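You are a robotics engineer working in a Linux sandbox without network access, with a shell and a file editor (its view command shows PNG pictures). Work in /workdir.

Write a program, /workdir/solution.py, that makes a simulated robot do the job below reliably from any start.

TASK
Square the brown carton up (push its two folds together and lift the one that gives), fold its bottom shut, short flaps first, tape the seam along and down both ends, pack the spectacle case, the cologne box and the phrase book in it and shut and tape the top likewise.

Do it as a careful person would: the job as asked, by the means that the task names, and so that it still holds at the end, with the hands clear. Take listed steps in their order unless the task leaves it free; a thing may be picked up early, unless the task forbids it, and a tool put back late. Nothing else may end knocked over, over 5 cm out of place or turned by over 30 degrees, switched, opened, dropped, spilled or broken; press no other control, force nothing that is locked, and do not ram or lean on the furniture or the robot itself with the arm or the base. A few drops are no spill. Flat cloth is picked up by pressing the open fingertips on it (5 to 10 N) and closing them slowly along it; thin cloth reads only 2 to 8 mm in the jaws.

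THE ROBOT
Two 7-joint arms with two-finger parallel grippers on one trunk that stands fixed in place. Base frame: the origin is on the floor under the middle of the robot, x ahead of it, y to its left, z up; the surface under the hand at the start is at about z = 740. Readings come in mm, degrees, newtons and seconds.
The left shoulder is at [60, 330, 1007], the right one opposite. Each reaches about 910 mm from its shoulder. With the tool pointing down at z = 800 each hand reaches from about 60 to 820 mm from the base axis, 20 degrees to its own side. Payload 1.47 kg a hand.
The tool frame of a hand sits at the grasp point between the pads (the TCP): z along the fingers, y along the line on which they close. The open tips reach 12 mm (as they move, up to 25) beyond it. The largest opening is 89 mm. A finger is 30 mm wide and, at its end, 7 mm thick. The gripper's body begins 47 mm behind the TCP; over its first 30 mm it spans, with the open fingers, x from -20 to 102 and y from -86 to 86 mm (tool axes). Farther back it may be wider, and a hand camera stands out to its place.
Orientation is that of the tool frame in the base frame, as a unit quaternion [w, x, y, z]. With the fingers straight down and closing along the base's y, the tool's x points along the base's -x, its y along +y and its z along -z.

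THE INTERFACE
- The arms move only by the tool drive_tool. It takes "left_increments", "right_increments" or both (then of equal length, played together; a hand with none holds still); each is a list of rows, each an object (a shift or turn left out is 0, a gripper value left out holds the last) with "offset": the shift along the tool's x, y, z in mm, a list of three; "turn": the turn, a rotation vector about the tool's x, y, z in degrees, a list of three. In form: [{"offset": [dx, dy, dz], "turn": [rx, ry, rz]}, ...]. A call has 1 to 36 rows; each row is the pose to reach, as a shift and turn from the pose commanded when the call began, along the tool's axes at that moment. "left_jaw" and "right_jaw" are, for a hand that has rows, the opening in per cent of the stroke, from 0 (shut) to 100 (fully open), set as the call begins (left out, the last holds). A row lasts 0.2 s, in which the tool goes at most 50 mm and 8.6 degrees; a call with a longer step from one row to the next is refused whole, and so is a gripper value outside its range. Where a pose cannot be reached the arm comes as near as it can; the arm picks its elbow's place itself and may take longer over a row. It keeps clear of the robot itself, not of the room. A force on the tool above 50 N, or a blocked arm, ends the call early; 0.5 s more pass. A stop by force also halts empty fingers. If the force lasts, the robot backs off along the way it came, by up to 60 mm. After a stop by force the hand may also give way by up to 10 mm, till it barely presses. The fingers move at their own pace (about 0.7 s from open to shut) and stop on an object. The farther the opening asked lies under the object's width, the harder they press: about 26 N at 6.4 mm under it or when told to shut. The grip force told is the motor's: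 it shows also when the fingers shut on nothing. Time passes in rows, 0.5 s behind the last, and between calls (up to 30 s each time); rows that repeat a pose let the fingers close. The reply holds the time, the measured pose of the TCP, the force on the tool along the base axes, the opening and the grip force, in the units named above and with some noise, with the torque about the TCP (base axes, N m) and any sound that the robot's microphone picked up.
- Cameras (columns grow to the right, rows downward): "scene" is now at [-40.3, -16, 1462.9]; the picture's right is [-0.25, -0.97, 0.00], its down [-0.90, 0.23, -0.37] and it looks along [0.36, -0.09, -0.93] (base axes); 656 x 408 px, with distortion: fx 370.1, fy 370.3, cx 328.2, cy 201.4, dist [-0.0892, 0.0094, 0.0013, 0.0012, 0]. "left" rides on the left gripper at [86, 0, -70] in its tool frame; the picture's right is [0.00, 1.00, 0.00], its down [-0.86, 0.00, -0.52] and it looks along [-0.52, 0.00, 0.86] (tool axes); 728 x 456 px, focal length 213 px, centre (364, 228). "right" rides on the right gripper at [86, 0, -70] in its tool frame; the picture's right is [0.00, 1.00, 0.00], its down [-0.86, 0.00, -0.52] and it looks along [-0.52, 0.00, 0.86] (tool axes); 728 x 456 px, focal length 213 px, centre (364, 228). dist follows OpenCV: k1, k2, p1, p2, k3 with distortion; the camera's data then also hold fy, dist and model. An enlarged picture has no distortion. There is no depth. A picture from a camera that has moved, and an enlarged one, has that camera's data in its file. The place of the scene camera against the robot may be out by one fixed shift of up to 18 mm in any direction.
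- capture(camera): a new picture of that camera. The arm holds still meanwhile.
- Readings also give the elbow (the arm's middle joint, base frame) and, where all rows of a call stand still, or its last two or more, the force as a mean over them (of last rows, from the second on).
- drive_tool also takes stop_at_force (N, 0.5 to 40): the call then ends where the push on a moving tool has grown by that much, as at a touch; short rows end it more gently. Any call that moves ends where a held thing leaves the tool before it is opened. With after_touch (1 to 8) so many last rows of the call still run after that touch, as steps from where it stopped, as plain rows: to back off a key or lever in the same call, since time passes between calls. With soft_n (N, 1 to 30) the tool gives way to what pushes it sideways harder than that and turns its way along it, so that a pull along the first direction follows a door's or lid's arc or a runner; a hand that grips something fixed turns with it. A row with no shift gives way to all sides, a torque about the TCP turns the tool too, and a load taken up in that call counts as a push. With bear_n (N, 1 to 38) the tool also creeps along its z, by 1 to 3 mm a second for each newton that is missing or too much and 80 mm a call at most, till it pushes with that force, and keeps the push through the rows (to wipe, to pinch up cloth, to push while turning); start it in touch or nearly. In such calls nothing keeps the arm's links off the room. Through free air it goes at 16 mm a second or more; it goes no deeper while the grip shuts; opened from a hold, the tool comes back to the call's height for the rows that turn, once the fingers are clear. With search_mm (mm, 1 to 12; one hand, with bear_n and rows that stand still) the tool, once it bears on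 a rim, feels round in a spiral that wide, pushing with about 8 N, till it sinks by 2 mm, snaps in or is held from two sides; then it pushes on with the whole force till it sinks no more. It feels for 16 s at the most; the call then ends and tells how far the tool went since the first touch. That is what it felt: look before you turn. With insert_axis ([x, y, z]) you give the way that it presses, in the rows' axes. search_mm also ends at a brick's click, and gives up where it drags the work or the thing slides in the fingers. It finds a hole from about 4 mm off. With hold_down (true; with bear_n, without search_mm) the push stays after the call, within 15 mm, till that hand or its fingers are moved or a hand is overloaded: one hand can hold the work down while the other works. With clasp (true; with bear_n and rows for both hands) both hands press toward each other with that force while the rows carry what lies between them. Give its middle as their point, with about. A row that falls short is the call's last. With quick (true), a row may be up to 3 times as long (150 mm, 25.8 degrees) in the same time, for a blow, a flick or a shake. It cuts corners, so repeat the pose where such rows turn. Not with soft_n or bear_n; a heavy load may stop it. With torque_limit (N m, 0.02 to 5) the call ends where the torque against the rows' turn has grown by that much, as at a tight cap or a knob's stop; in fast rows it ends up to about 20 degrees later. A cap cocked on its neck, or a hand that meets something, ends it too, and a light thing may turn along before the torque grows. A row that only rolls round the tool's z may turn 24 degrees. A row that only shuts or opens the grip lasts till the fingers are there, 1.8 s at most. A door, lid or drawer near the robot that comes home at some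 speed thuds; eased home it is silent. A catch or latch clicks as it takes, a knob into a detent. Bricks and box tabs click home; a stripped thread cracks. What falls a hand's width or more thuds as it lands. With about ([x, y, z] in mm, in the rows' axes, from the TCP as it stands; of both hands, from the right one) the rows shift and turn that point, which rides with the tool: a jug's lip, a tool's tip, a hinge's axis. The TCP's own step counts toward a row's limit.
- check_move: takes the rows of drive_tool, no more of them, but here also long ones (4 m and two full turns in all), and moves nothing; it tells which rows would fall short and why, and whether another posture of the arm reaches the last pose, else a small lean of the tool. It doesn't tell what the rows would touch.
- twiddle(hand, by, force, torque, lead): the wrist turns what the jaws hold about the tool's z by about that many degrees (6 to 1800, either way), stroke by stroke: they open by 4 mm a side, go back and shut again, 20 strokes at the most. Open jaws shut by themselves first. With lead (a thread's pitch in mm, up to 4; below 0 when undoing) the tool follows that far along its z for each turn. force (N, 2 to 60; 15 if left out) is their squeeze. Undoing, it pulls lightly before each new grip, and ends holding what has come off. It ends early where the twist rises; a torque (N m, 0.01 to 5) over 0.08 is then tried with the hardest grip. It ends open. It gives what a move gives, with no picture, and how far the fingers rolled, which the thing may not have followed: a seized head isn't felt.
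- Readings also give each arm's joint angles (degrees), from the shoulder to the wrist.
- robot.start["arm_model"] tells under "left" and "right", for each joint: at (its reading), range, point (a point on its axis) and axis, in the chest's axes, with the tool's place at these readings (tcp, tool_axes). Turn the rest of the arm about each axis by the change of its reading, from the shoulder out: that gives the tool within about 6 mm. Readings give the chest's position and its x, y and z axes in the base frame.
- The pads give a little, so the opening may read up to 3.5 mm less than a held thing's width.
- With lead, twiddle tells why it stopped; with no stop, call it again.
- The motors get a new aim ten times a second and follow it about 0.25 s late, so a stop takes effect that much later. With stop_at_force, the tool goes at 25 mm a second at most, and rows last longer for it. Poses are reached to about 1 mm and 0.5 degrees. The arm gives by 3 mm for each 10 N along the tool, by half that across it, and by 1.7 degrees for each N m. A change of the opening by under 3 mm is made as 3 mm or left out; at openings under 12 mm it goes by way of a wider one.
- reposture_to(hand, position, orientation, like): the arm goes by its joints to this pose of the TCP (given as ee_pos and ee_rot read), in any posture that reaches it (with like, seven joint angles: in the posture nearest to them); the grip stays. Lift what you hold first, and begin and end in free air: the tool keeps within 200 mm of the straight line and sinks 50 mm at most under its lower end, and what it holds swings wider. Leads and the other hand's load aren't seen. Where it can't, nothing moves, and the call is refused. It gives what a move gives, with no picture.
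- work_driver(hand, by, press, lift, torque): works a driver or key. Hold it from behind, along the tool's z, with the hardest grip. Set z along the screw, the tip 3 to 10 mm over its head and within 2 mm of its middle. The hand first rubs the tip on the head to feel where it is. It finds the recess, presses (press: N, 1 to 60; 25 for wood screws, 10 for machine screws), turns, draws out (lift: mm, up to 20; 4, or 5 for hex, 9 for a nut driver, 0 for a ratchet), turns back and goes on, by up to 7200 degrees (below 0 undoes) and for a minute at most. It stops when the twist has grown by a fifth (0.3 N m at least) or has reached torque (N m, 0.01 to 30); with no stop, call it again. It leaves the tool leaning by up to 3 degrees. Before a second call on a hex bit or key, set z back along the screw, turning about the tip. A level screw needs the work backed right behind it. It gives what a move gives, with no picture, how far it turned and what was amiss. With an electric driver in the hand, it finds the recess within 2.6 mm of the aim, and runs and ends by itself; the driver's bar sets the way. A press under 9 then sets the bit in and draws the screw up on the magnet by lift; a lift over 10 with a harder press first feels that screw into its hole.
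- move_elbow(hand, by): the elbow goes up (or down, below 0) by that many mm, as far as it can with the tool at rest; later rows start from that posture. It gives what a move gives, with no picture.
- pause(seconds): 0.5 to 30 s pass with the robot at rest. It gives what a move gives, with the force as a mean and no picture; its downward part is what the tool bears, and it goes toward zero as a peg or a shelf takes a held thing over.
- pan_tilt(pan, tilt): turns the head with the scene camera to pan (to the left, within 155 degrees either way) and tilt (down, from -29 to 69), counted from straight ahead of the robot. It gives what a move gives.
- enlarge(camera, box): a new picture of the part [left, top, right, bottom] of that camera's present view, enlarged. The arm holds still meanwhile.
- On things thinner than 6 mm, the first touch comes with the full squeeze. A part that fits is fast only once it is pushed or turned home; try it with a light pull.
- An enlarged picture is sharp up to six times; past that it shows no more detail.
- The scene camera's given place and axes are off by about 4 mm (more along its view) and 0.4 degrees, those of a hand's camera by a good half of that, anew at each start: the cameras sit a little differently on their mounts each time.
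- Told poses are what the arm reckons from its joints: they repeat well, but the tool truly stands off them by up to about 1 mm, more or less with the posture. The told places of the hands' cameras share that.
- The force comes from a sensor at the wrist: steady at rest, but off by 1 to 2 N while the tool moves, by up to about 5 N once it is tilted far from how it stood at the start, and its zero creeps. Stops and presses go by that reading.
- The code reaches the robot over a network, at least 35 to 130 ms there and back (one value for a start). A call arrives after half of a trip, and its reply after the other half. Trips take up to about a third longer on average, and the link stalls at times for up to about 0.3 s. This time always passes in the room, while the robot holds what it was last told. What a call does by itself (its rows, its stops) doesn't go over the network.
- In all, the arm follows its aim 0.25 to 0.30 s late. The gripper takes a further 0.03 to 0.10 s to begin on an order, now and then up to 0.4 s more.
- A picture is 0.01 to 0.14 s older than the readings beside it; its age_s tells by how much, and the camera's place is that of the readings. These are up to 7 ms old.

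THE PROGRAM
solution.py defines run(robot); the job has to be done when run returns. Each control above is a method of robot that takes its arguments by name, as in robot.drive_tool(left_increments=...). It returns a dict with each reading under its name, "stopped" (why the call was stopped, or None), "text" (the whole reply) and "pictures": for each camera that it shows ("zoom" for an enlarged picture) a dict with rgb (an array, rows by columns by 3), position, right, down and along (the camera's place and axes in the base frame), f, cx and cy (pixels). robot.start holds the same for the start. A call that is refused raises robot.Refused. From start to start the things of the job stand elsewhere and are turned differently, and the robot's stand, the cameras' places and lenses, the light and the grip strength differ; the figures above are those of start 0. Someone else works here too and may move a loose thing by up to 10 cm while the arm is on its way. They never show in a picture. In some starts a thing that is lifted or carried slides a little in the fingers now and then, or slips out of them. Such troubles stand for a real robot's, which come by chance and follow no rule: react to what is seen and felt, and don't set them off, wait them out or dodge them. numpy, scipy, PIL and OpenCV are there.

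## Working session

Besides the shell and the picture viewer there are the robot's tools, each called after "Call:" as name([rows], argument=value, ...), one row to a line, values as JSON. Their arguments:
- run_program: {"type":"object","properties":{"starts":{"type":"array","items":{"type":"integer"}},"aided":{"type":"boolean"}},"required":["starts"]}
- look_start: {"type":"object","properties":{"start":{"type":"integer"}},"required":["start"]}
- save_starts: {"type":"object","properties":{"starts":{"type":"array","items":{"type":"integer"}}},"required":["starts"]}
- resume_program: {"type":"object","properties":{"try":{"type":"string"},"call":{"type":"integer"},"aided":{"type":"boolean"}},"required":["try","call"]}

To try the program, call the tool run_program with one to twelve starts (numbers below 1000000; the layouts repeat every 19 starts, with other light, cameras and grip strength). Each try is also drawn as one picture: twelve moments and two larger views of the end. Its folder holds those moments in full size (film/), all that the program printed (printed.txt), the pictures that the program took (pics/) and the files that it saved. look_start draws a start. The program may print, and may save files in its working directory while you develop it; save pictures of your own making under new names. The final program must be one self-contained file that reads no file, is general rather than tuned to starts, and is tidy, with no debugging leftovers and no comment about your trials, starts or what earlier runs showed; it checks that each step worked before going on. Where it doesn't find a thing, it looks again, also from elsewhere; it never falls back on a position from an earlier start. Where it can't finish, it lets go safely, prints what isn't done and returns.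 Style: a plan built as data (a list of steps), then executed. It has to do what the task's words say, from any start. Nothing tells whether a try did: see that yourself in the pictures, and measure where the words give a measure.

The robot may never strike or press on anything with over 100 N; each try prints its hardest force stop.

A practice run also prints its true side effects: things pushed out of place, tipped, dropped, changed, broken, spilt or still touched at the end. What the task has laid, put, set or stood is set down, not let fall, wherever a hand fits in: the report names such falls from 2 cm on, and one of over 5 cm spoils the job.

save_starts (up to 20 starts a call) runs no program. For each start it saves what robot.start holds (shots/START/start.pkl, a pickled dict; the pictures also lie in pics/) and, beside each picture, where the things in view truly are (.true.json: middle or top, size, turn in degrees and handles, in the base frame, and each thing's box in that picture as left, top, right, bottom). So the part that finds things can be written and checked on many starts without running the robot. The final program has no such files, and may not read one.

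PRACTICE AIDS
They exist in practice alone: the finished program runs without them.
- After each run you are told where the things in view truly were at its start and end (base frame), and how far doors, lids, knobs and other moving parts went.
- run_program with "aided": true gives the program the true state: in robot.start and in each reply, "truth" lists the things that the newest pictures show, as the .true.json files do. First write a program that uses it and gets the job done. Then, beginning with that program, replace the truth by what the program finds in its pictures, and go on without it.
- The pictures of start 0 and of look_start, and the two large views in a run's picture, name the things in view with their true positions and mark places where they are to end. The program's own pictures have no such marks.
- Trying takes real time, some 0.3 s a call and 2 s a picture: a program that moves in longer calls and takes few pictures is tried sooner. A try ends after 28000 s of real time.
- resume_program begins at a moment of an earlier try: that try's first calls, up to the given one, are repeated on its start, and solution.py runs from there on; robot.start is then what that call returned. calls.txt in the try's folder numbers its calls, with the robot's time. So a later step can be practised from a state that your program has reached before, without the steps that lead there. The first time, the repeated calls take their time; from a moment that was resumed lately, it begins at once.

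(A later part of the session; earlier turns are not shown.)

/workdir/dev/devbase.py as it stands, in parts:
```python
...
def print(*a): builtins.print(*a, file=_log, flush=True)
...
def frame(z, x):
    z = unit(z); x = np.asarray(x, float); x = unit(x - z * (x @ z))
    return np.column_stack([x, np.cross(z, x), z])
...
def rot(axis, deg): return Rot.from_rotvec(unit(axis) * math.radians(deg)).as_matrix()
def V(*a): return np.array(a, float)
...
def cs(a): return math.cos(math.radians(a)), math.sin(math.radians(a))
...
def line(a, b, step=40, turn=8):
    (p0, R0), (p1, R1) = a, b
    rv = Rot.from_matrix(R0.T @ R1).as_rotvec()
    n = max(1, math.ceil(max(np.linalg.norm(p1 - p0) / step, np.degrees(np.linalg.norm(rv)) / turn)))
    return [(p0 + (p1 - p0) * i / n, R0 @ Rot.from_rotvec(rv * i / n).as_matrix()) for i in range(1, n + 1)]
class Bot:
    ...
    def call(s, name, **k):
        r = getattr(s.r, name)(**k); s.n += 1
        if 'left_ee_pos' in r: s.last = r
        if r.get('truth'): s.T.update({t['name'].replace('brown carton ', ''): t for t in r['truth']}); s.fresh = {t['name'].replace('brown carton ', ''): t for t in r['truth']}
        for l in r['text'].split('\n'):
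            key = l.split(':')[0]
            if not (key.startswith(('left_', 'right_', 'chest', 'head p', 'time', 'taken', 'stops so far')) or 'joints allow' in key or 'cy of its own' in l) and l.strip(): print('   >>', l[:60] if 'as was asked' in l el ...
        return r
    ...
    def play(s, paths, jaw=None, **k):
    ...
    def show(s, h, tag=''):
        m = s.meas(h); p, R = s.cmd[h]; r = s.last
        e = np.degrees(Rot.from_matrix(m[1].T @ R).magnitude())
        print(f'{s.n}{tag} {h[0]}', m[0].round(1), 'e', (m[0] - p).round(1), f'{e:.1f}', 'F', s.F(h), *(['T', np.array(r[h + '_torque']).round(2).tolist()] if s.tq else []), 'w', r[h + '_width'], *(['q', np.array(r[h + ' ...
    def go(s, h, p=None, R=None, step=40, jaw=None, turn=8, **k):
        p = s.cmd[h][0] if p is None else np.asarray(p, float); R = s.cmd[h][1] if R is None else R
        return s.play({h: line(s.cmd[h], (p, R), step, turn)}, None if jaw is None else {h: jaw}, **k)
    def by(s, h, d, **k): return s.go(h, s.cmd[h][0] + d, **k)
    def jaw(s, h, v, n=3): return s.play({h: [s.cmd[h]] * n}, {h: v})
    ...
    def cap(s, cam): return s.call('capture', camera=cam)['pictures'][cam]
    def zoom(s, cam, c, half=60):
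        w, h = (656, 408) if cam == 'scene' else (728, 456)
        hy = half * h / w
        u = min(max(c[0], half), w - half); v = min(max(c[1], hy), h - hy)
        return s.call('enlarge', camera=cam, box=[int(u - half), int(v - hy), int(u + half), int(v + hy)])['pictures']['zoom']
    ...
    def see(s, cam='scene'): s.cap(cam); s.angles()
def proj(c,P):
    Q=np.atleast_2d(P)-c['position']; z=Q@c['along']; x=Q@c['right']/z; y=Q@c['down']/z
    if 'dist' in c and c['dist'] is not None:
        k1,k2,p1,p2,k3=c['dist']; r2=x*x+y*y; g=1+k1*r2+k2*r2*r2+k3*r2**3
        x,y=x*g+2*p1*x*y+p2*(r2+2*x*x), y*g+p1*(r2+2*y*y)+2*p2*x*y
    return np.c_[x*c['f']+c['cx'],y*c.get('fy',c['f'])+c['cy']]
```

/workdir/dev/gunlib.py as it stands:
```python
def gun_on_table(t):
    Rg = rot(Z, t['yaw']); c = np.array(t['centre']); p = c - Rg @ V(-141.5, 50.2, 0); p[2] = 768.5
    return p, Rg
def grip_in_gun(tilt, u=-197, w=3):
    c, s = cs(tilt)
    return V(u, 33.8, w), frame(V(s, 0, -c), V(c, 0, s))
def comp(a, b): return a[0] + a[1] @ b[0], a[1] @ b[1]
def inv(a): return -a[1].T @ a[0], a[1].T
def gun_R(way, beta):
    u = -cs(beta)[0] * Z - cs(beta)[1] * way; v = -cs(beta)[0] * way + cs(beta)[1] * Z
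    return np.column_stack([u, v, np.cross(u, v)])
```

Call:
resume_program(try="016_start1", call=79, aided=true)

```text
start 1: the program ran to its end; ended at 171 s after 20 calls; force stops 0; side effects: none; picture: runs/017_start1/film.png
truly, at the start (base frame, mm): brown carton middle [390.0, -40.0, 742.0], turned -90.0 degrees; spectacle case middle [370.0, 235.0, 757.0], turned -2.0 degrees; brown carton inside top [348.0, -40.0, 813.0], turned -90.0 degrees; cologne box middle [584.0, 142.0, 758.0], turned -100.0 degrees; phrase book middle [579.0, 252.0, 753.0], turned -113.0 degrees; brown carton back top flap middle [474.0, -180.0, 751.0], turned to 0.0 degrees (shut 90.0, open 0.0); brown carton back wall middle [390.0, -180.0, 751.0], turned to 178.0 degrees (shut 90.0, open 0.0); brown carton front top flap middle [474.0, -40.0, 742.0], turned to 0.0 degrees (shut 90.0, open 0.0); brown carton back bottom flap middle [306.0, -180.0, 751.0], turned to 0.0 degrees (shut 90.0, open 0.0); brown carton left top flap middle [470.0, -5.0, 748.0], turned to 0.0 degrees (shut 90.0, open 0.0); brown carton left wall middle [390.0, -5.0, 748.0], turned to 2.0 degrees (shut 90.0, open 0.0); brown carton front bottom flap middle [306.0, -40.0, 742.0], turned to 0.0 degrees (shut 90.0, open 0.0); brown carton left bottom flap middle [310.0, -5.0, 748.0], turned to 0.0 degrees (shut 90.0, open 0.0); carton leaflet middle [759.0, -110.0, 873.0], turned -90.0 degrees; red tape gun middle [464.0, -446.0, 769.0], turned 10.0 degrees; grey paperback book middle [730.0, 470.0, 1055.0], turned -84.0 degrees
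truly, at the end (base frame, mm): brown carton middle [324.0, -61.0, 859.0], turned -89.0 degrees; spectacle case middle [370.0, 235.0, 757.0], turned -2.0 degrees; brown carton inside top [395.0, -60.0, 901.0], turned -89.0 degrees; cologne box middle [584.0, 142.0, 758.0], turned -100.0 degrees; phrase book middle [579.0, 252.0, 753.0], turned -113.0 degrees; brown carton right bottom flap middle [397.0, -136.0, 920.0], turned to 61.5 degrees (shut 90.0, open 0.0); brown carton left bottom flap middle [394.0, 15.0, 920.0], turned to 62.5 degrees (shut 90.0, open 0.0); brown carton left wall middle [394.0, 46.0, 859.0], turned to 89.0 degrees (shut 90.0, open 0.0); brown carton right wall middle [397.0, -168.0, 859.0], turned to 89.0 degrees (shut 90.0, open 0.0); brown carton back bottom flap middle [467.0, -61.0, 943.0], turned to 0.1 degrees (shut 90.0, open 0.0); brown carton front bottom flap middle [324.0, -61.0, 943.0], turned to 0.0 degrees (shut 90.0, open 0.0); brown carton back wall middle [467.0, -61.0, 859.0], turned to 91.0 degrees (shut 90.0, open 0.0); brown carton left top flap middle [394.0, 46.0, 779.0], turned to 0.0 degrees (shut 90.0, open 0.0); brown carton right top flap middle [397.0, -167.0, 779.0], turned to 0.5 degrees (shut 90.0, open 0.0); brown carton back top flap middle [467.0, -61.0, 775.0], turned to 0.5 degrees (shut 90.0, open 0.0); brown carton front top flap middle [324.0, -61.0, 775.0], turned to 1.1 degrees (shut 90.0, open 0.0)
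truly, parts that move: brown carton back top flap turns from 90 (shut) to 0 (open) degrees: 0 at the start, 0 to 0.7 on the way, 0.5 at the end; brown carton back wall turns from 90 (shut) to 0 (open) degrees: 178 at the start, 90.5 to 178 on the way, 91 at the end; brown carton front top flap turns from 90 (shut) to 0 (open) degrees: 0 at the start, 0 to 1.1 on the way, 1.1 at the end; brown carton back bottom flap turns from 90 (shut) to 0 (open) degrees: 0 at the start, 0 to 0.1 on the way, 0.1 at the end; brown carton left top flap turns from 90 (shut) to 0 (open) degrees: 0 at the start, 0 to 0 on the way, 0 at the end; brown carton left wall turns from 90 (shut) to 0 (open) degrees: 2 at the start, 2 to 89.5 on the way, 89 at the end; brown carton front bottom flap turns from 90 (shut) to 0 (open) degrees: 0 at the start, 0 to 0 on the way, 0 at the end; brown carton left bottom flap turns from 90 (shut) to 0 (open) degrees: 0 at the start, 0 to 120.7 on the way, 62.5 at the end
```

```bash
cd /workdir && dev/r 4 450 98-200
```

```text
20:59:29
runs/017_start1
   >> right hand out of reach, approached as far as the arm can: row 5 (row 5: joint 5, 6 at its end (1 is at the shoulder); short by 7.0 mm and 0.0 degrees)
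   wall 88 88 | B lrfb 0 0 0 0 | T 0 0 0 0 ([324.0, -58.0, 859.0], -89.0, 90)
7 l [395.1  29.4 966.2] e [ 0.6  1.5 -0.2] 0.3 F [-0.8  4.2  1.2] w 0.0
7 r [ 397.7 -147.3  967.8] e [ 0.2 -1.4  1.4] 0.2 F [ 0.4 -3.9  0.7] w 0.0
   wall 89 89 | B lrfb 41 44 0 0 | T 0 0 0 0 ([325.0, -62.0, 859.0], -89.0, 90)
9 l [395.6   7.5 935.5] e [0.8 0.3 3.8] 0.3 F [-0.5  2.1  6. ] w 0.0
9 r [ 397.8 -125.6  934.2] e [ 0.6 -0.4  2.5] 0.3 F [ 0.9 -1.3  4.9] w 0.0
   wall 89 89 | B lrfb 81 84 0 0 | T 0 0 0 0 ([325.0, -62.0, 859.0], -89.0, 90)
   wall 89 89 | B lrfb 40 42 0 0 | T 0 0 1 0 ([324.0, -62.0, 859.0], -89.0, 90)
13 l [394.9   6.5 924.2] e [ 0.  -0.2  3.5] 0.3 F [0.3 1.3 6. ] w 0.0
13 r [ 397.6 -124.4  923.7] e [0.5 0.3 3. ] 0.3 F [ 0.4 -1.9  5.1] w 0.0
   wall 89 89 | B lrfb 103 103 0 0 | T 0 0 0 0 ([324.0, -61.0, 859.0], -89.0, 90)
15 l [394.8   7.  914.7] e [-0.  -1.2  3.1] 0.2 F [ 0.1 -0.4  5.5] w 0.0
15 r [ 397.2 -125.2  913.9] e [0.  1.  2.3] 0.2 F [0.7 0.3 4.8] w 0.0
   wall 89 89 | B lrfb 120 119 0 0 | T 0 0 1 0 ([324.0, -61.0, 859.0], -89.0, 90)
   wall 89 89 | B lrfb 62 61 0 0 | T 0 0 1 0 ([324.0, -61.0, 859.0], -89.0, 90)
   wall 89 89 | B lrfb 62 61 0 0 | T 0 0 1 0 ([324.0, -61.0, 859.0], -89.0, 90)
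```

View /tmp/s.png

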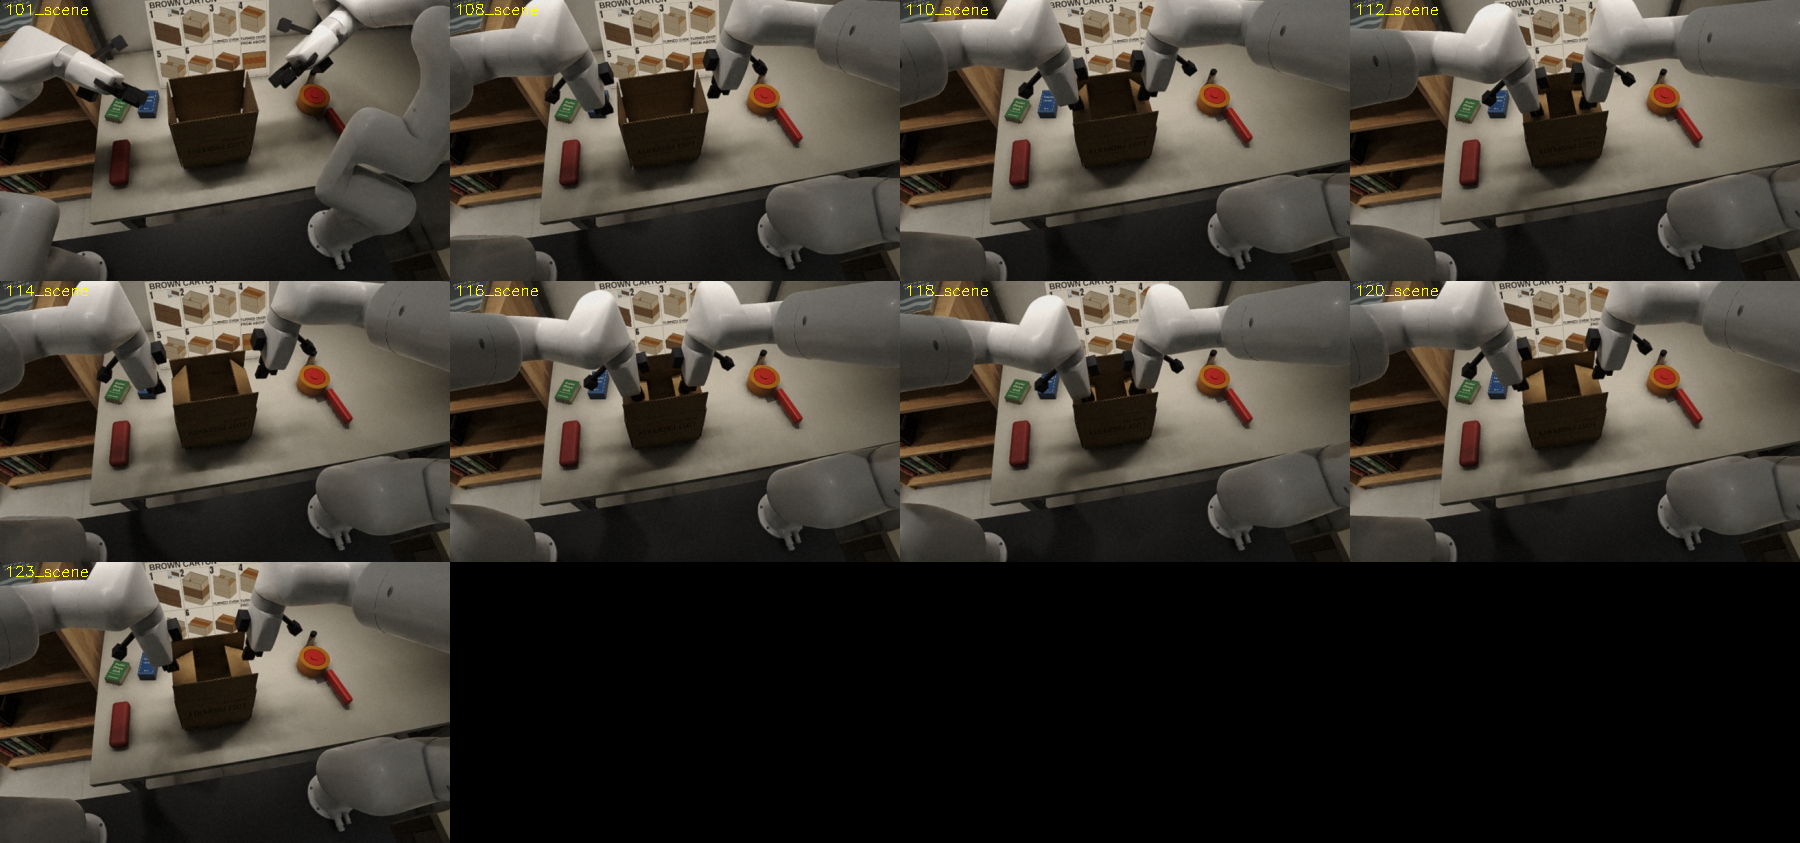

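```bash
cd /workdir && tail -1 runs/017*/calls.txt; cat > dev/e8.py <<'EOF'
SIDE = {'left': 1, 'right': -1}
def tip_on_flap(H, n, a, r, R):
    c, s = cs(a); d = c * Z + s * n; m = -c * n + s * Z
    P = H + r * d + m * (2 + 15 * abs(m @ R[:, 0]) + 7 * abs(m @ R[:, 1]))
    return P - 24.5 * R[:, 2], R
def run(robot):
    b = Bot(robot); b.verbose = False; C = V(395.5, -61, 859); e1 = rot(Z, 1) @ Y; e2 = np.cross(e1, Z)
    Rs = {h: rot(e2, -10 * s) @ frame(-Z, s * e1) for h, s in SIDE.items()}
    def sp(h, a, r=45): s = SIDE[h]; return tip_on_flap(C + s * 107 * e1 + 44 * Z, -s * e1, a, r, Rs[h])
    def to(P, step=30, **k): b.play({h: line(b.cmd[h], P[h], step, 6) for h in P}, **k)
    def arc(a0, a1, st=8, **k):
        b.verbose = a1 > a0; b.play({h: [sp(h, a) for a in np.linspace(a0, a1, int(abs(a1 - a0) / st) + 2)] for h in SIDE}, **k); b.see()
    arc(30, 125); b.call('pause', seconds=20); b.show('left'); b.see(); arc(125, 40)
    for i in range(3): b.verbose = False; b.play({h: [sp(h, a) for a in list(range(40, 126, 8)) + list(range(125, 39, -8))] for h in SIDE}); b.see()
    arc(40, 125); arc(125, 140, 2, stop_at_force=8); arc(140, 155, 2, stop_at_force=8); arc(135, 40)
EOF
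cat dev/devbase.py dev/aik.py dev/e8.py > solution.py
```

```text
99 171.3 s capture
```

Call:
resume_program(try="017_start1", call=99, aided=true)

```text
start 1: the program ran to its end; ended at 227 s after 20 calls; force stops 0; side effects: none; picture: runs/018_start1/film.png
truly, at the start (base frame, mm): brown carton middle [390.0, -40.0, 742.0], turned -90.0 degrees; spectacle case middle [370.0, 235.0, 757.0], turned -2.0 degrees; brown carton inside top [348.0, -40.0, 813.0], turned -90.0 degrees; cologne box middle [584.0, 142.0, 758.0], turned -100.0 degrees; phrase book middle [579.0, 252.0, 753.0], turned -113.0 degrees; brown carton back top flap middle [474.0, -180.0, 751.0], turned to 0.0 degrees (shut 90.0, open 0.0); brown carton back wall middle [390.0, -180.0, 751.0], turned to 178.0 degrees (shut 90.0, open 0.0); brown carton front top flap middle [474.0, -40.0, 742.0], turned to 0.0 degrees (shut 90.0, open 0.0); brown carton back bottom flap middle [306.0, -180.0, 751.0], turned to 0.0 degrees (shut 90.0, open 0.0); brown carton left top flap middle [470.0, -5.0, 748.0], turned to 0.0 degrees (shut 90.0, open 0.0); brown carton left wall middle [390.0, -5.0, 748.0], turned to 2.0 degrees (shut 90.0, open 0.0); brown carton front bottom flap middle [306.0, -40.0, 742.0], turned to 0.0 degrees (shut 90.0, open 0.0); brown carton left bottom flap middle [310.0, -5.0, 748.0], turned to 0.0 degrees (shut 90.0, open 0.0); carton leaflet middle [759.0, -110.0, 873.0], turned -90.0 degrees; red tape gun middle [464.0, -446.0, 769.0], turned 10.0 degrees; grey paperback book middle [730.0, 470.0, 1055.0], turned -84.0 degrees
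truly, at the end (base frame, mm): brown carton middle [322.0, -60.0, 859.0], turned -89.0 degrees; spectacle case middle [370.0, 235.0, 757.0], turned -2.0 degrees; brown carton inside top [394.0, -59.0, 901.0], turned -89.0 degrees; cologne box middle [584.0, 142.0, 758.0], turned -100.0 degrees; phrase book middle [579.0, 252.0, 753.0], turned -113.0 degrees; brown carton left bottom flap middle [392.0, 10.0, 907.0], turned to 84.5 degrees (shut 90.0, open 0.0); brown carton right bottom flap middle [397.0, -132.0, 906.0], turned to 85.0 degrees (shut 90.0, open 0.0); brown carton left wall middle [392.0, 46.0, 859.0], turned to 88.2 degrees (shut 90.0, open 0.0); brown carton right wall middle [396.0, -168.0, 859.0], turned to 88.2 degrees (shut 90.0, open 0.0); brown carton back bottom flap middle [466.0, -62.0, 943.0], turned to 0.1 degrees (shut 90.0, open 0.0); brown carton front bottom flap middle [322.0, -60.0, 943.0], turned to 0.0 degrees (shut 90.0, open 0.0); brown carton back wall middle [466.0, -62.0, 859.0], turned to 91.8 degrees (shut 90.0, open 0.0); brown carton left top flap middle [392.0, 46.0, 779.0], turned to 0.0 degrees (shut 90.0, open 0.0); brown carton right top flap middle [396.0, -168.0, 779.0], turned to 0.5 degrees (shut 90.0, open 0.0); brown carton front top flap middle [323.0, -60.0, 775.0], turned to 1.3 degrees (shut 90.0, open 0.0); brown carton back top flap middle [466.0, -62.0, 775.0], turned to 0.0 degrees (shut 90.0, open 0.0)
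truly, parts that move: brown carton back top flap turns from 90 (shut) to 0 (open) degrees: 0 at the start, 0 to 0.6 on the way, 0 at the end; brown carton back wall turns from 90 (shut) to 0 (open) degrees: 178 at the start, 90.4 to 178 on the way, 91.8 at the end; brown carton front top flap turns from 90 (shut) to 0 (open) degrees: 0 at the start, 0 to 1.5 on the way, 1.3 at the end; brown carton back bottom flap turns from 90 (shut) to 0 (open) degrees: 0 at the start, 0 to 0.1 on the way, 0.1 at the end; brown carton left top flap turns from 90 (shut) to 0 (open) degrees: 0 at the start, 0 to 0 on the way, 0 at the end; brown carton left wall turns from 90 (shut) to 0 (open) degrees: 2 at the start, 2 to 89.6 on the way, 88.2 at the end; brown carton front bottom flap turns from 90 (shut) to 0 (open) degrees: 0 at the start, 0 to 0 on the way, 0 at the end; brown carton left bottom flap turns from 90 (shut) to 0 (open) degrees: 0 at the start, 0 to 151.7 on the way, 84.5 at the end
```

```bash
cd /workdir && dev/r
```

```text
21:02:31
runs/018_start1
1 l [394.3   5.3 914.2] e [-0.  -0.9  2.6] 0.5 F [ 0.1 -0.2  4. ] w 0.0
1 r [ 397.  -127.6  914.2] e [0.3 0.6 2.6] 0.4 F [-0.2  0.8  4.7] w 0.0
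   wall 88 88 | B lrfb 119 121 0 0 | T 0 0 1 0 ([324.0, -60.0, 859.0], -89.0, 90)
3 l [394.2   5.3 914.1] e [-0.1 -0.9  2.5] 0.5 F [ 0.3 -0.3  4.1] w 0.0
   wall 88 88 | B lrfb 119 122 0 0 | T 0 0 1 0 ([324.0, -60.0, 859.0], -89.0, 90)
   wall 88 88 | B lrfb 71 73 0 0 | T 0 0 1 0 ([324.0, -60.0, 859.0], -89.0, 90)
   wall 88 88 | B lrfb 71 73 0 0 | T 0 0 1 0 ([323.0, -60.0, 859.0], -89.0, 90)
   wall 88 88 | B lrfb 71 73 0 0 | T 0 0 1 0 ([323.0, -60.0, 859.0], -89.0, 90)
   wall 88 88 | B lrfb 71 73 0 0 | T 0 0 1 0 ([323.0, -61.0, 859.0], -89.0, 90)
13 l [394.3   5.2 913.4] e [-0.  -1.   1.8] 0.5 F [ 0.2 -0.7  3.8] w 0.0
13 r [ 397.  -128.   913.9] e [0.3 0.2 2.3] 0.4 F [0.4 0.1 3.7] w 0.0
   wall 88 88 | B lrfb 121 121 0 0 | T 0 0 1 0 ([323.0, -61.0, 859.0], -89.0, 90)
15 l [393.8   8.5 903.9] e [-0.5 -1.3  1.6] 0.3 F [-0.3 -1.8  3.4] w 0.0
15 r [ 397.3 -131.   903.7] e [0.6 0.8 1.4] 0.1 F [0.3 1.2 2.4] w 0.0
   wall 88 88 | B lrfb 136 137 0 0 | T 0 0 1 0 ([323.0, -61.0, 859.0], -89.0, 90)
17 l [393.7  14.5 895.4] e [-0.5 -1.8  2.1] 0.3 F [-0.4 -2.1  3.2] w 0.0
17 r [ 396.7 -137.2  895. ] e [-0.1  1.1  1.7] 0.2 F [-0.4  2.3  2.9] w 0.0
   wall 88 88 | B lrfb 151 152 0 0 | T 0 0 1 0 ([323.0, -61.0, 859.0], -89.0, 90)
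   wall 88 88 | B lrfb 84 85 0 0 | T 0 0 1 0 ([322.0, -60.0, 859.0], -89.0, 90)
```

```bash
cd /workdir
cat > dev/e9.py <<'EOF'
SIDE = {'left': 1, 'right': -1}
def tip_on_flap(H, n, a, r, R):
    c, s = cs(a); d = c * Z + s * n; m = -c * n + s * Z
    P = H + r * d + m * 2
    return P - R @ V(15, -7 * np.sign(m @ R[:, 1]) * (a < 85), 24.5), R
def run(robot):
    b = Bot(robot); b.verbose = False; C = V(394, -61, 859); e1 = rot(Z, 1) @ Y; e2 = np.cross(e1, Z)
    Rs = {h: rot(e2, -35 * s) @ frame(-Z, s * e1) for h, s in SIDE.items()}
    def lp(h, a, r=50): s = SIDE[h]; return tip_on_flap(C - s * 72 * e2 + 48 * Z + 8 * s * e1, s * e2, a, r, Rs[h])
    def to(P, step=30, **k): b.play({h: line(b.cmd[h], P[h], step, 6) for h in P}, **k)
    def arc(a0, a1, st=6, **k):
        b.verbose = a1 > a0; b.play({h: [lp(h, a) for a in np.linspace(a0, a1, int(abs(a1 - a0) / st) + 2)] for h in SIDE}, **k); b.see()
    up = lambda P, d: {h: (p + d * Z, R) for h, (p, R) in P.items()}
    to(up(b.cmd, 80)); P = {h: lp(h, -25) for h in SIDE}; to(up(P, 80)); to(P); b.see()
    arc(-20, 15); arc(15, 45); arc(45, 75); arc(75, 94); b.call('pause', seconds=10); b.show('left'); b.show('right'); arc(90, 30)
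    to(up(b.cmd, 80))
    b.by('right', V(0, -250, 50))
    R = rot(e2, -25) @ frame(-Z, e1)
    def hp(z): return C + 70 * e1 + (50 + z) * Z - R @ V(15, 0, 22), R
    b.go('left', *hp(70), jaw=60); b.verbose = True
    for z in (30, 15, 5, 0, -3): b.go('left', *hp(z), step=5); b.see()
    b.cap('left')
EOF
cat dev/devbase.py dev/aik.py dev/e9.py > solution.py
```

```text
(no output)
```

Call:
resume_program(try="018_start1", call=119, aided=true)

```text
start 1: the program ran to its end; ended at 265 s after 29 calls; force stops 0; side effects: lost carton back bottom is still touched; lost carton front bottom is still touched; picture: runs/019_start1/film.png
truly, at the start (base frame, mm): brown carton middle [390.0, -40.0, 742.0], turned -90.0 degrees; spectacle case middle [370.0, 235.0, 757.0], turned -2.0 degrees; brown carton inside top [348.0, -40.0, 813.0], turned -90.0 degrees; cologne box middle [584.0, 142.0, 758.0], turned -100.0 degrees; phrase book middle [579.0, 252.0, 753.0], turned -113.0 degrees; brown carton back top flap middle [474.0, -180.0, 751.0], turned to 0.0 degrees (shut 90.0, open 0.0); brown carton back wall middle [390.0, -180.0, 751.0], turned to 178.0 degrees (shut 90.0, open 0.0); brown carton front top flap middle [474.0, -40.0, 742.0], turned to 0.0 degrees (shut 90.0, open 0.0); brown carton back bottom flap middle [306.0, -180.0, 751.0], turned to 0.0 degrees (shut 90.0, open 0.0); brown carton left top flap middle [470.0, -5.0, 748.0], turned to 0.0 degrees (shut 90.0, open 0.0); brown carton left wall middle [390.0, -5.0, 748.0], turned to 2.0 degrees (shut 90.0, open 0.0); brown carton front bottom flap middle [306.0, -40.0, 742.0], turned to 0.0 degrees (shut 90.0, open 0.0); brown carton left bottom flap middle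 [310.0, -5.0, 748.0], turned to 0.0 degrees (shut 90.0, open 0.0); carton leaflet middle [759.0, -110.0, 873.0], turned -90.0 degrees; red tape gun middle [464.0, -446.0, 769.0], turned 10.0 degrees; grey paperback book middle [730.0, 470.0, 1055.0], turned -84.0 degrees
truly, at the end (base frame, mm): brown carton middle [323.0, -59.0, 859.0], turned -92.0 degrees; spectacle case middle [370.0, 235.0, 757.0], turned -2.0 degrees; brown carton inside top [395.0, -61.0, 901.0], turned -92.0 degrees; cologne box middle [584.0, 142.0, 758.0], turned -100.0 degrees; phrase book middle [579.0, 252.0, 753.0], turned -113.0 degrees; brown carton left bottom flap middle [397.0, 10.0, 904.0], turned to 89.5 degrees (shut 90.0, open 0.0); brown carton front bottom flap middle [359.0, -60.0, 909.0], turned to 87.0 degrees (shut 90.0, open 0.0); brown carton back bottom flap middle [431.0, -63.0, 909.0], turned to 87.0 degrees (shut 90.0, open 0.0); brown carton left wall middle [399.0, 45.0, 859.0], turned to 89.5 degrees (shut 90.0, open 0.0); brown carton back wall middle [467.0, -64.0, 859.0], turned to 90.5 degrees (shut 90.0, open 0.0); brown carton right bottom flap middle [393.0, -133.0, 904.0], turned to 89.5 degrees (shut 90.0, open 0.0); brown carton left top flap middle [399.0, 45.0, 779.0], turned to 0.0 degrees (shut 90.0, open 0.0); brown carton front top flap middle [323.0, -59.0, 775.0], turned to -0.1 degrees (shut 90.0, open 0.0); brown carton right wall middle [392.0, -168.0, 859.0], turned to 89.5 degrees (shut 90.0, open 0.0); brown carton back top flap middle [466.0, -64.0, 775.0], turned to 2.0 degrees (shut 90.0, open 0.0); brown carton right top flap middle [392.0, -168.0, 779.0], turned to 0.5 degrees (shut 90.0, open 0.0)
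truly, parts that move: brown carton back top flap turns from 90 (shut) to 0 (open) degrees: 0 at the start, 0 to 2 on the way, 2 at the end; brown carton back wall turns from 90 (shut) to 0 (open) degrees: 178 at the start, 90.1 to 178 on the way, 90.5 at the end; brown carton front top flap turns from 90 (shut) to 0 (open) degrees: 0 at the start, -0.6 to 1.5 on the way, -0.1 at the end; brown carton back bottom flap turns from 90 (shut) to 0 (open) degrees: 0 at the start, 0 to 89.7 on the way, 87 at the end; brown carton left top flap turns from 90 (shut) to 0 (open) degrees: 0 at the start, 0 to 0 on the way, 0 at the end; brown carton left wall turns from 90 (shut) to 0 (open) degrees: 2 at the start, 2 to 89.9 on the way, 89.5 at the end; brown carton front bottom flap turns from 90 (shut) to 0 (open) degrees: 0 at the start, 0 to 89.7 on the way, 87 at the end; brown carton left bottom flap turns from 90 (shut) to 0 (open) degrees: 0 at the start, 0 to 151.7 on the way, 89.5 at the end
```

```bash
cd /workdir && dev/r 4 450 152-300; tail -1 runs/019*/calls.txt
```

```text
21:07:07
runs/019_start1
   wall 88 88 | B lrfb 84 85 0 0 | T 0 0 1 0 ([322.0, -60.0, 859.0], -89.0, 90)
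5 l [322.5 -52.7 983.6] e [-3.3 -0.3 -0.9] 0.4 F [-6.4  0.1  0.3] w 0.0
5 r [464.5 -70.5 985. ] e [ 2.3 -0.9  0.5] 0.7 F [ 6.  -0.1 -0.8] w 0.0
   wall 88 88 | B lrfb 84 84 14 14 | T 0 0 1 ? ([323.0, -60.0, 859.0], -90.0, 89)
7 l [345.8 -53.2 973.1] e [-3.  -1.2  0.7] 0.4 F [-7.5 -0.1  3.5] w 0.0
7 r [442.4 -70.9 974.9] e [ 3.2 -0.9  2.5] 0.9 F [6.2 0.2 1.6] w 0.0
   wall 89 89 | B lrfb 85 85 37 35 | T 0 0 0 ? ([322.0, -59.0, 859.0], -92.0, 90)
9 l [362.2 -53.5 954.9] e [-0.4 -1.7  4.4] 0.4 F [-3.3 -1.4  6.3] w 0.0
9 r [427.4 -70.4 954.7] e [ 2.  -0.2  4.2] 0.6 F [ 1.8 -1.4  5.8] w 0.0
   wall 89 89 | B lrfb 88 88 66 66 | T 0 0 0 ? ([324.0, -59.0, 859.0], -92.0, 90)
11 l [371.3 -52.4 937.8] e [-0.6 -0.8  3.6] 0.2 F [-3.3  0.2  6.1] w 0.0
11 r [418.2 -70.8 938.3] e [ 2.1 -0.4  4.1] 0.8 F [ 3.  -0.8  4.4] w 0.0
   wall 89 89 | B lrfb 89 89 89 88 | T 0 0 0 ? ([323.0, -59.0, 859.0], -92.0, 90)
13 l [371.3 -52.4 937.4] e [-0.6 -0.8  3.2] 0.2 F [-2.8 -0.5  5.2] w 0.0
13 r [417.6 -70.6 937.5] e [ 1.5 -0.2  3.3] 0.6 F [ 2.3 -0.5  3.7] w 0.0
   wall 89 89 | B lrfb 87 87 52 52 | T 0 0 0 ? ([323.0, -59.0, 859.0], -92.0, 90)
19 l [391.9   4.3 966.2] e [-1.  -0.4  0.9] 0.4 F [-0.4 -0.2  2.1] w 54.1
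   wall 89 89 | B lrfb 87 87 52 58 | T 0 0 0 ? ([323.0, -59.0, 859.0], -92.0, 90)
21 l [392.8   4.3 953.7] e [-0.1 -0.4  3.4] 0.3 F [-0.1 -0.5  5.9] w 54.1
   wall 89 89 | B lrfb 88 88 65 69 | T 0 0 0 ? ([323.0, -59.0, 859.0], -92.0, 90)
23 l [392.7   5.1 943. ] e [-0.2  0.4  2.7] 0.2 F [-1.6  2.1  6.8] w 54.1
   wall 89 89 | B lrfb 89 89 78 80 | T 0 0 0 ? ([323.0, -59.0, 859.0], -92.0, 90)
25 l [392.9   4.9 939.8] e [0.  0.2 4.5] 0.3 F [-1.4  2.   9. ] w 51.7
   wall 89 89 | B lrfb 89 89 83 84 | T 0 0 0 ? ([323.0, -59.0, 859.0], -92.0, 90)
27 l [393.4   4.7 937.4] e [0.5 0.  5.1] 0.4 F [-0.9  2.3  9.8] w 52.0
   wall 89 89 | B lrfb 89 89 87 87 | T 0 0 0 ? ([323.0, -59.0, 859.0], -92.0, 90)
148 264.5 s capture
```

View /tmp/s.png

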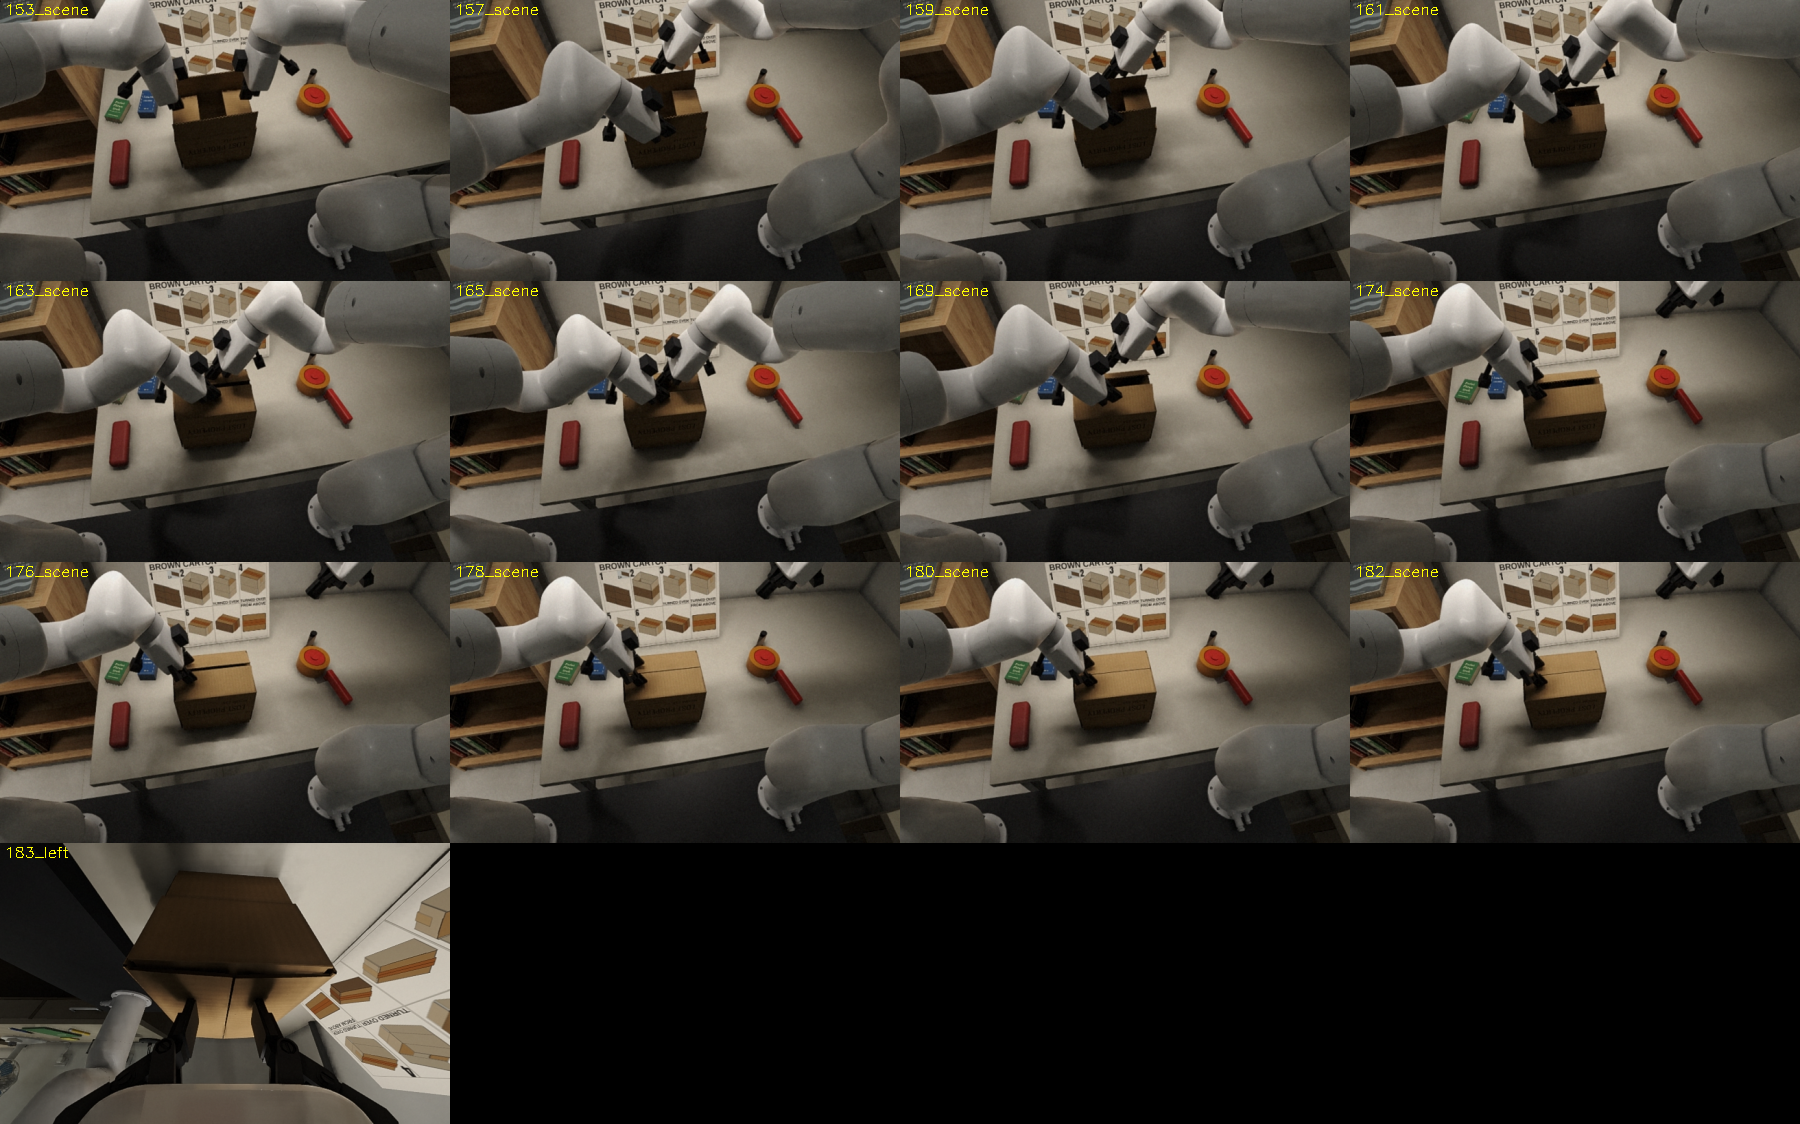

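```bash
cd /workdir
cat > dev/e10.py <<'EOF'
def run(robot):
    b = Bot(robot); b.verbose = False; C = V(395, -61, 911); e1 = rot(Z, -2) @ Y; e2 = np.cross(e1, Z)
    b.by('left', -6 * Z); b.see()
    G = gun_on_table(b.T['red tape gun']); g = grip_in_gun(45)
    p, R = comp(G, g)
    b.go('right', p + 200 * Z, R, jaw=70); b.go('right', p, step=15); b.jaw('right', 0, 5); b.verbose = b.tq = True
    b.by('right', 300 * Z, step=20)
    def at(s, z, beta): return comp((C + s * e1 + z * Z, gun_R(-e1, beta)), g)
    b.go('right', *at(-90, 80, 30), step=25, turn=5); b.see(); print(b.T['red tape gun'])
    b.go('right', *at(-35, 25, 30), step=25)
    b.go('right', *at(-35, 0, 30), step=2, stop_at_force=4); b.by('left', -6 * Z)
    b.by('right', -4 * Z); b.see()
    for i in range(3): b.by('right', -e1 * 20, step=4)
    b.see(); b.zoom('scene', proj(b.cap('scene'), C)[0], 90); b.cap('left')
    print(b.last['right_joint angles'], list(b.fresh))
EOF
cat dev/devbase.py dev/aik.py dev/gunlib.py dev/e10.py > solution.py
```

```text
(no output)
```

Call:
resume_program(try="019_start1", call=148, aided=true)

```text
start 1: the program ran to its end; ended at 294 s after 20 calls; force stops 0; side effects: lost carton back bottom is still touched; lost carton front bottom is still touched; lost gun is still touched; picture: runs/020_start1/film.png
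truly, at the start (base frame, mm): brown carton middle [390.0, -40.0, 742.0], turned -90.0 degrees; spectacle case middle [370.0, 235.0, 757.0], turned -2.0 degrees; brown carton inside top [348.0, -40.0, 813.0], turned -90.0 degrees; cologne box middle [584.0, 142.0, 758.0], turned -100.0 degrees; phrase book middle [579.0, 252.0, 753.0], turned -113.0 degrees; brown carton back top flap middle [474.0, -180.0, 751.0], turned to 0.0 degrees (shut 90.0, open 0.0); brown carton back wall middle [390.0, -180.0, 751.0], turned to 178.0 degrees (shut 90.0, open 0.0); brown carton front top flap middle [474.0, -40.0, 742.0], turned to 0.0 degrees (shut 90.0, open 0.0); brown carton back bottom flap middle [306.0, -180.0, 751.0], turned to 0.0 degrees (shut 90.0, open 0.0); brown carton left top flap middle [470.0, -5.0, 748.0], turned to 0.0 degrees (shut 90.0, open 0.0); brown carton left wall middle [390.0, -5.0, 748.0], turned to 2.0 degrees (shut 90.0, open 0.0); brown carton front bottom flap middle [306.0, -40.0, 742.0], turned to 0.0 degrees (shut 90.0, open 0.0); brown carton left bottom flap middle [310.0, -5.0, 748.0], turned to 0.0 degrees (shut 90.0, open 0.0); carton leaflet middle [759.0, -110.0, 873.0], turned -90.0 degrees; red tape gun middle [464.0, -446.0, 769.0], turned 10.0 degrees; grey paperback book middle [730.0, 470.0, 1055.0], turned -84.0 degrees
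truly, at the end (base frame, mm): brown carton middle [326.0, -59.0, 859.0], turned -92.0 degrees; spectacle case middle [370.0, 235.0, 757.0], turned -2.0 degrees; brown carton inside top [397.0, -61.0, 901.0], turned -92.0 degrees; cologne box middle [584.0, 142.0, 758.0], turned -100.0 degrees; phrase book middle [579.0, 252.0, 753.0], turned -113.0 degrees; brown carton left bottom flap middle [399.0, 9.0, 903.0], turned to 90.0 degrees (shut 90.0, open 0.0); brown carton front bottom flap middle [361.0, -60.0, 907.0], turned to 90.3 degrees (shut 90.0, open 0.0); red tape gun middle [392.0, -182.0, 1067.0], turned 88.0 degrees; brown carton back bottom flap middle [434.0, -63.0, 907.0], turned to 90.3 degrees (shut 90.0, open 0.0); brown carton left wall middle [401.0, 45.0, 859.0], turned to 89.5 degrees (shut 90.0, open 0.0); brown carton back wall middle [469.0, -65.0, 859.0], turned to 90.5 degrees (shut 90.0, open 0.0); brown carton right bottom flap middle [395.0, -133.0, 903.0], turned to 90.0 degrees (shut 90.0, open 0.0); brown carton left top flap middle [401.0, 45.0, 779.0], turned to 0.0 degrees (shut 90.0, open 0.0); brown carton front top flap middle [325.0, -59.0, 775.0], turned to -1.7 degrees (shut 90.0, open 0.0); brown carton right wall middle [394.0, -169.0, 859.0], turned to 89.5 degrees (shut 90.0, open 0.0); brown carton right top flap middle [394.0, -168.0, 779.0], turned to 0.5 degrees (shut 90.0, open 0.0)
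truly, parts that move: brown carton back top flap turns from 90 (shut) to 0 (open) degrees: 0 at the start, 0 to 2.6 on the way, 2.6 at the end; brown carton back wall turns from 90 (shut) to 0 (open) degrees: 178 at the start, 90.1 to 178 on the way, 90.5 at the end; brown carton front top flap turns from 90 (shut) to 0 (open) degrees: 0 at the start, -1.7 to 1.3 on the way, -1.7 at the end; brown carton back bottom flap turns from 90 (shut) to 0 (open) degrees: 0 at the start, 0 to 90.3 on the way, 90.3 at the end; brown carton left top flap turns from 90 (shut) to 0 (open) degrees: 0 at the start, 0 to 0 on the way, 0 at the end; brown carton left wall turns from 90 (shut) to 0 (open) degrees: 2 at the start, 2 to 89.9 on the way, 89.5 at the end; brown carton front bottom flap turns from 90 (shut) to 0 (open) degrees: 0 at the start, 0 to 90.3 on the way, 90.3 at the end; brown carton left bottom flap turns from 90 (shut) to 0 (open) degrees: 0 at the start, 0 to 90 on the way, 90 at the end
```

```bash
cd /workdir && dev/r 3 600 185-300; tail -12 runs/020*/calls.txt
```

```text
21:09:32
runs/020_start1
   wall 89 89 | B lrfb 90 90 90 89 | T 0 0 0 ? ([324.0, -59.0, 859.0], -92.0, 90)
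6 r [ 411.9 -472.1 1071.1] e [-0.3 -0.3 -0.4] 0.7 F [-0.9 -0.4 -4.9] T [-0.08, 0.14, 0.03] w 22.1
7 r [ 392.4 -220.4 1178.6] e [-0.  -0.2  0.1] 0.7 F [ 0.1  0.8 -4.5] T [-0.3, 0.01, 0.07] w 22.1
   wall 89 89 | B lrfb 90 90 90 90 | T 0 0 -1 ? ([325.0, -59.0, 859.0], -92.0, 90)
{'name': 'red tape gun', 'centre': [392.0, -178.0, 1139.0], 'size': [307.0, 125.0, 58.0], 'yaw': 87.0, 'tilt': 89, 'foot_top_z': [974.0, 1304.0], 'handles': [[390.0, -239.0, 1212.0]]}
9 r [ 393.9 -165.  1123.2] e [-0.5  0.3 -0.3] 0.4 F [ 0.1  0.4 -4.9] T [-0.24, 0.06, 0.04] w 22.1
   >> heard: rip
   >> stopped in row 10 (right hand): the force on the tool change
10 r [ 394.4 -165.6 1107.8] e [0. 0. 0.] 0.0 F [ 0.3  0.4 -2.8] T [-0.14, 0.0, 0.04] w 22.1
11 l [395.5   4.7 935.2] e [1.1 0.1 5.8] 0.2 F [-2.2  1.2 12.7] T [0.16, 0.2, -0.02] w 52.0
12 r [ 393.9 -165.6 1106.7] e [-0.5  0.   2.9] 0.7 F [-0.2 -0.3  2.4] T [0.11, 0.06, 0.03] w 22.1
   wall 89 89 | B lrfb 90 90 90 90 | T 0 0 -1 ? ([325.0, -59.0, 859.0], -92.0, 90)
   >> heard: rip
14 r [ 393.6 -185.5 1105.8] e [-0.1  0.1  2. ] 1.3 F [-0.4  1.5  3.4] T [0.43, -0.04, 0.02] w 22.1
   >> heard: rip
15 r [ 393.2 -205.5 1105.6] e [0.2 0.1 1.8] 1.3 F [0.  1.7 3.7] T [0.47, 0.01, 0.04] w 22.1
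   >> heard: rip
16 r [ 392.1 -225.4 1105.9] e [-0.2  0.2  2.1] 1.2 F [0.2 1.6 3. ] T [0.4, 0.04, 0.08] w 22.1
   wall 89 89 | B lrfb 90 90 90 90 | T 0 0 -1 ? ([326.0, -59.0, 859.0], -92.0, 90)
[13.6, 9.7, -16.6, 90.3, 28.5, 127.1, -7.9] ['brown carton', 'spectacle case', 'inside', 'cologne box', 'phrase book', 'left bottom flap', 'front bottom flap', 'red tape gun', 'back bottom flap', 'left wall', 'back wall'
157 284.3 s drive_tool
158 287.0 s drive_tool
159 287.8 s drive_tool
160 288.6 s drive_tool
161 288.7 s capture
162 290.3 s drive_tool
163 292.0 s drive_tool
164 293.6 s drive_tool
165 293.7 s capture
166 293.8 s capture
167 293.9 s enlarge
168 294.0 s capture
```

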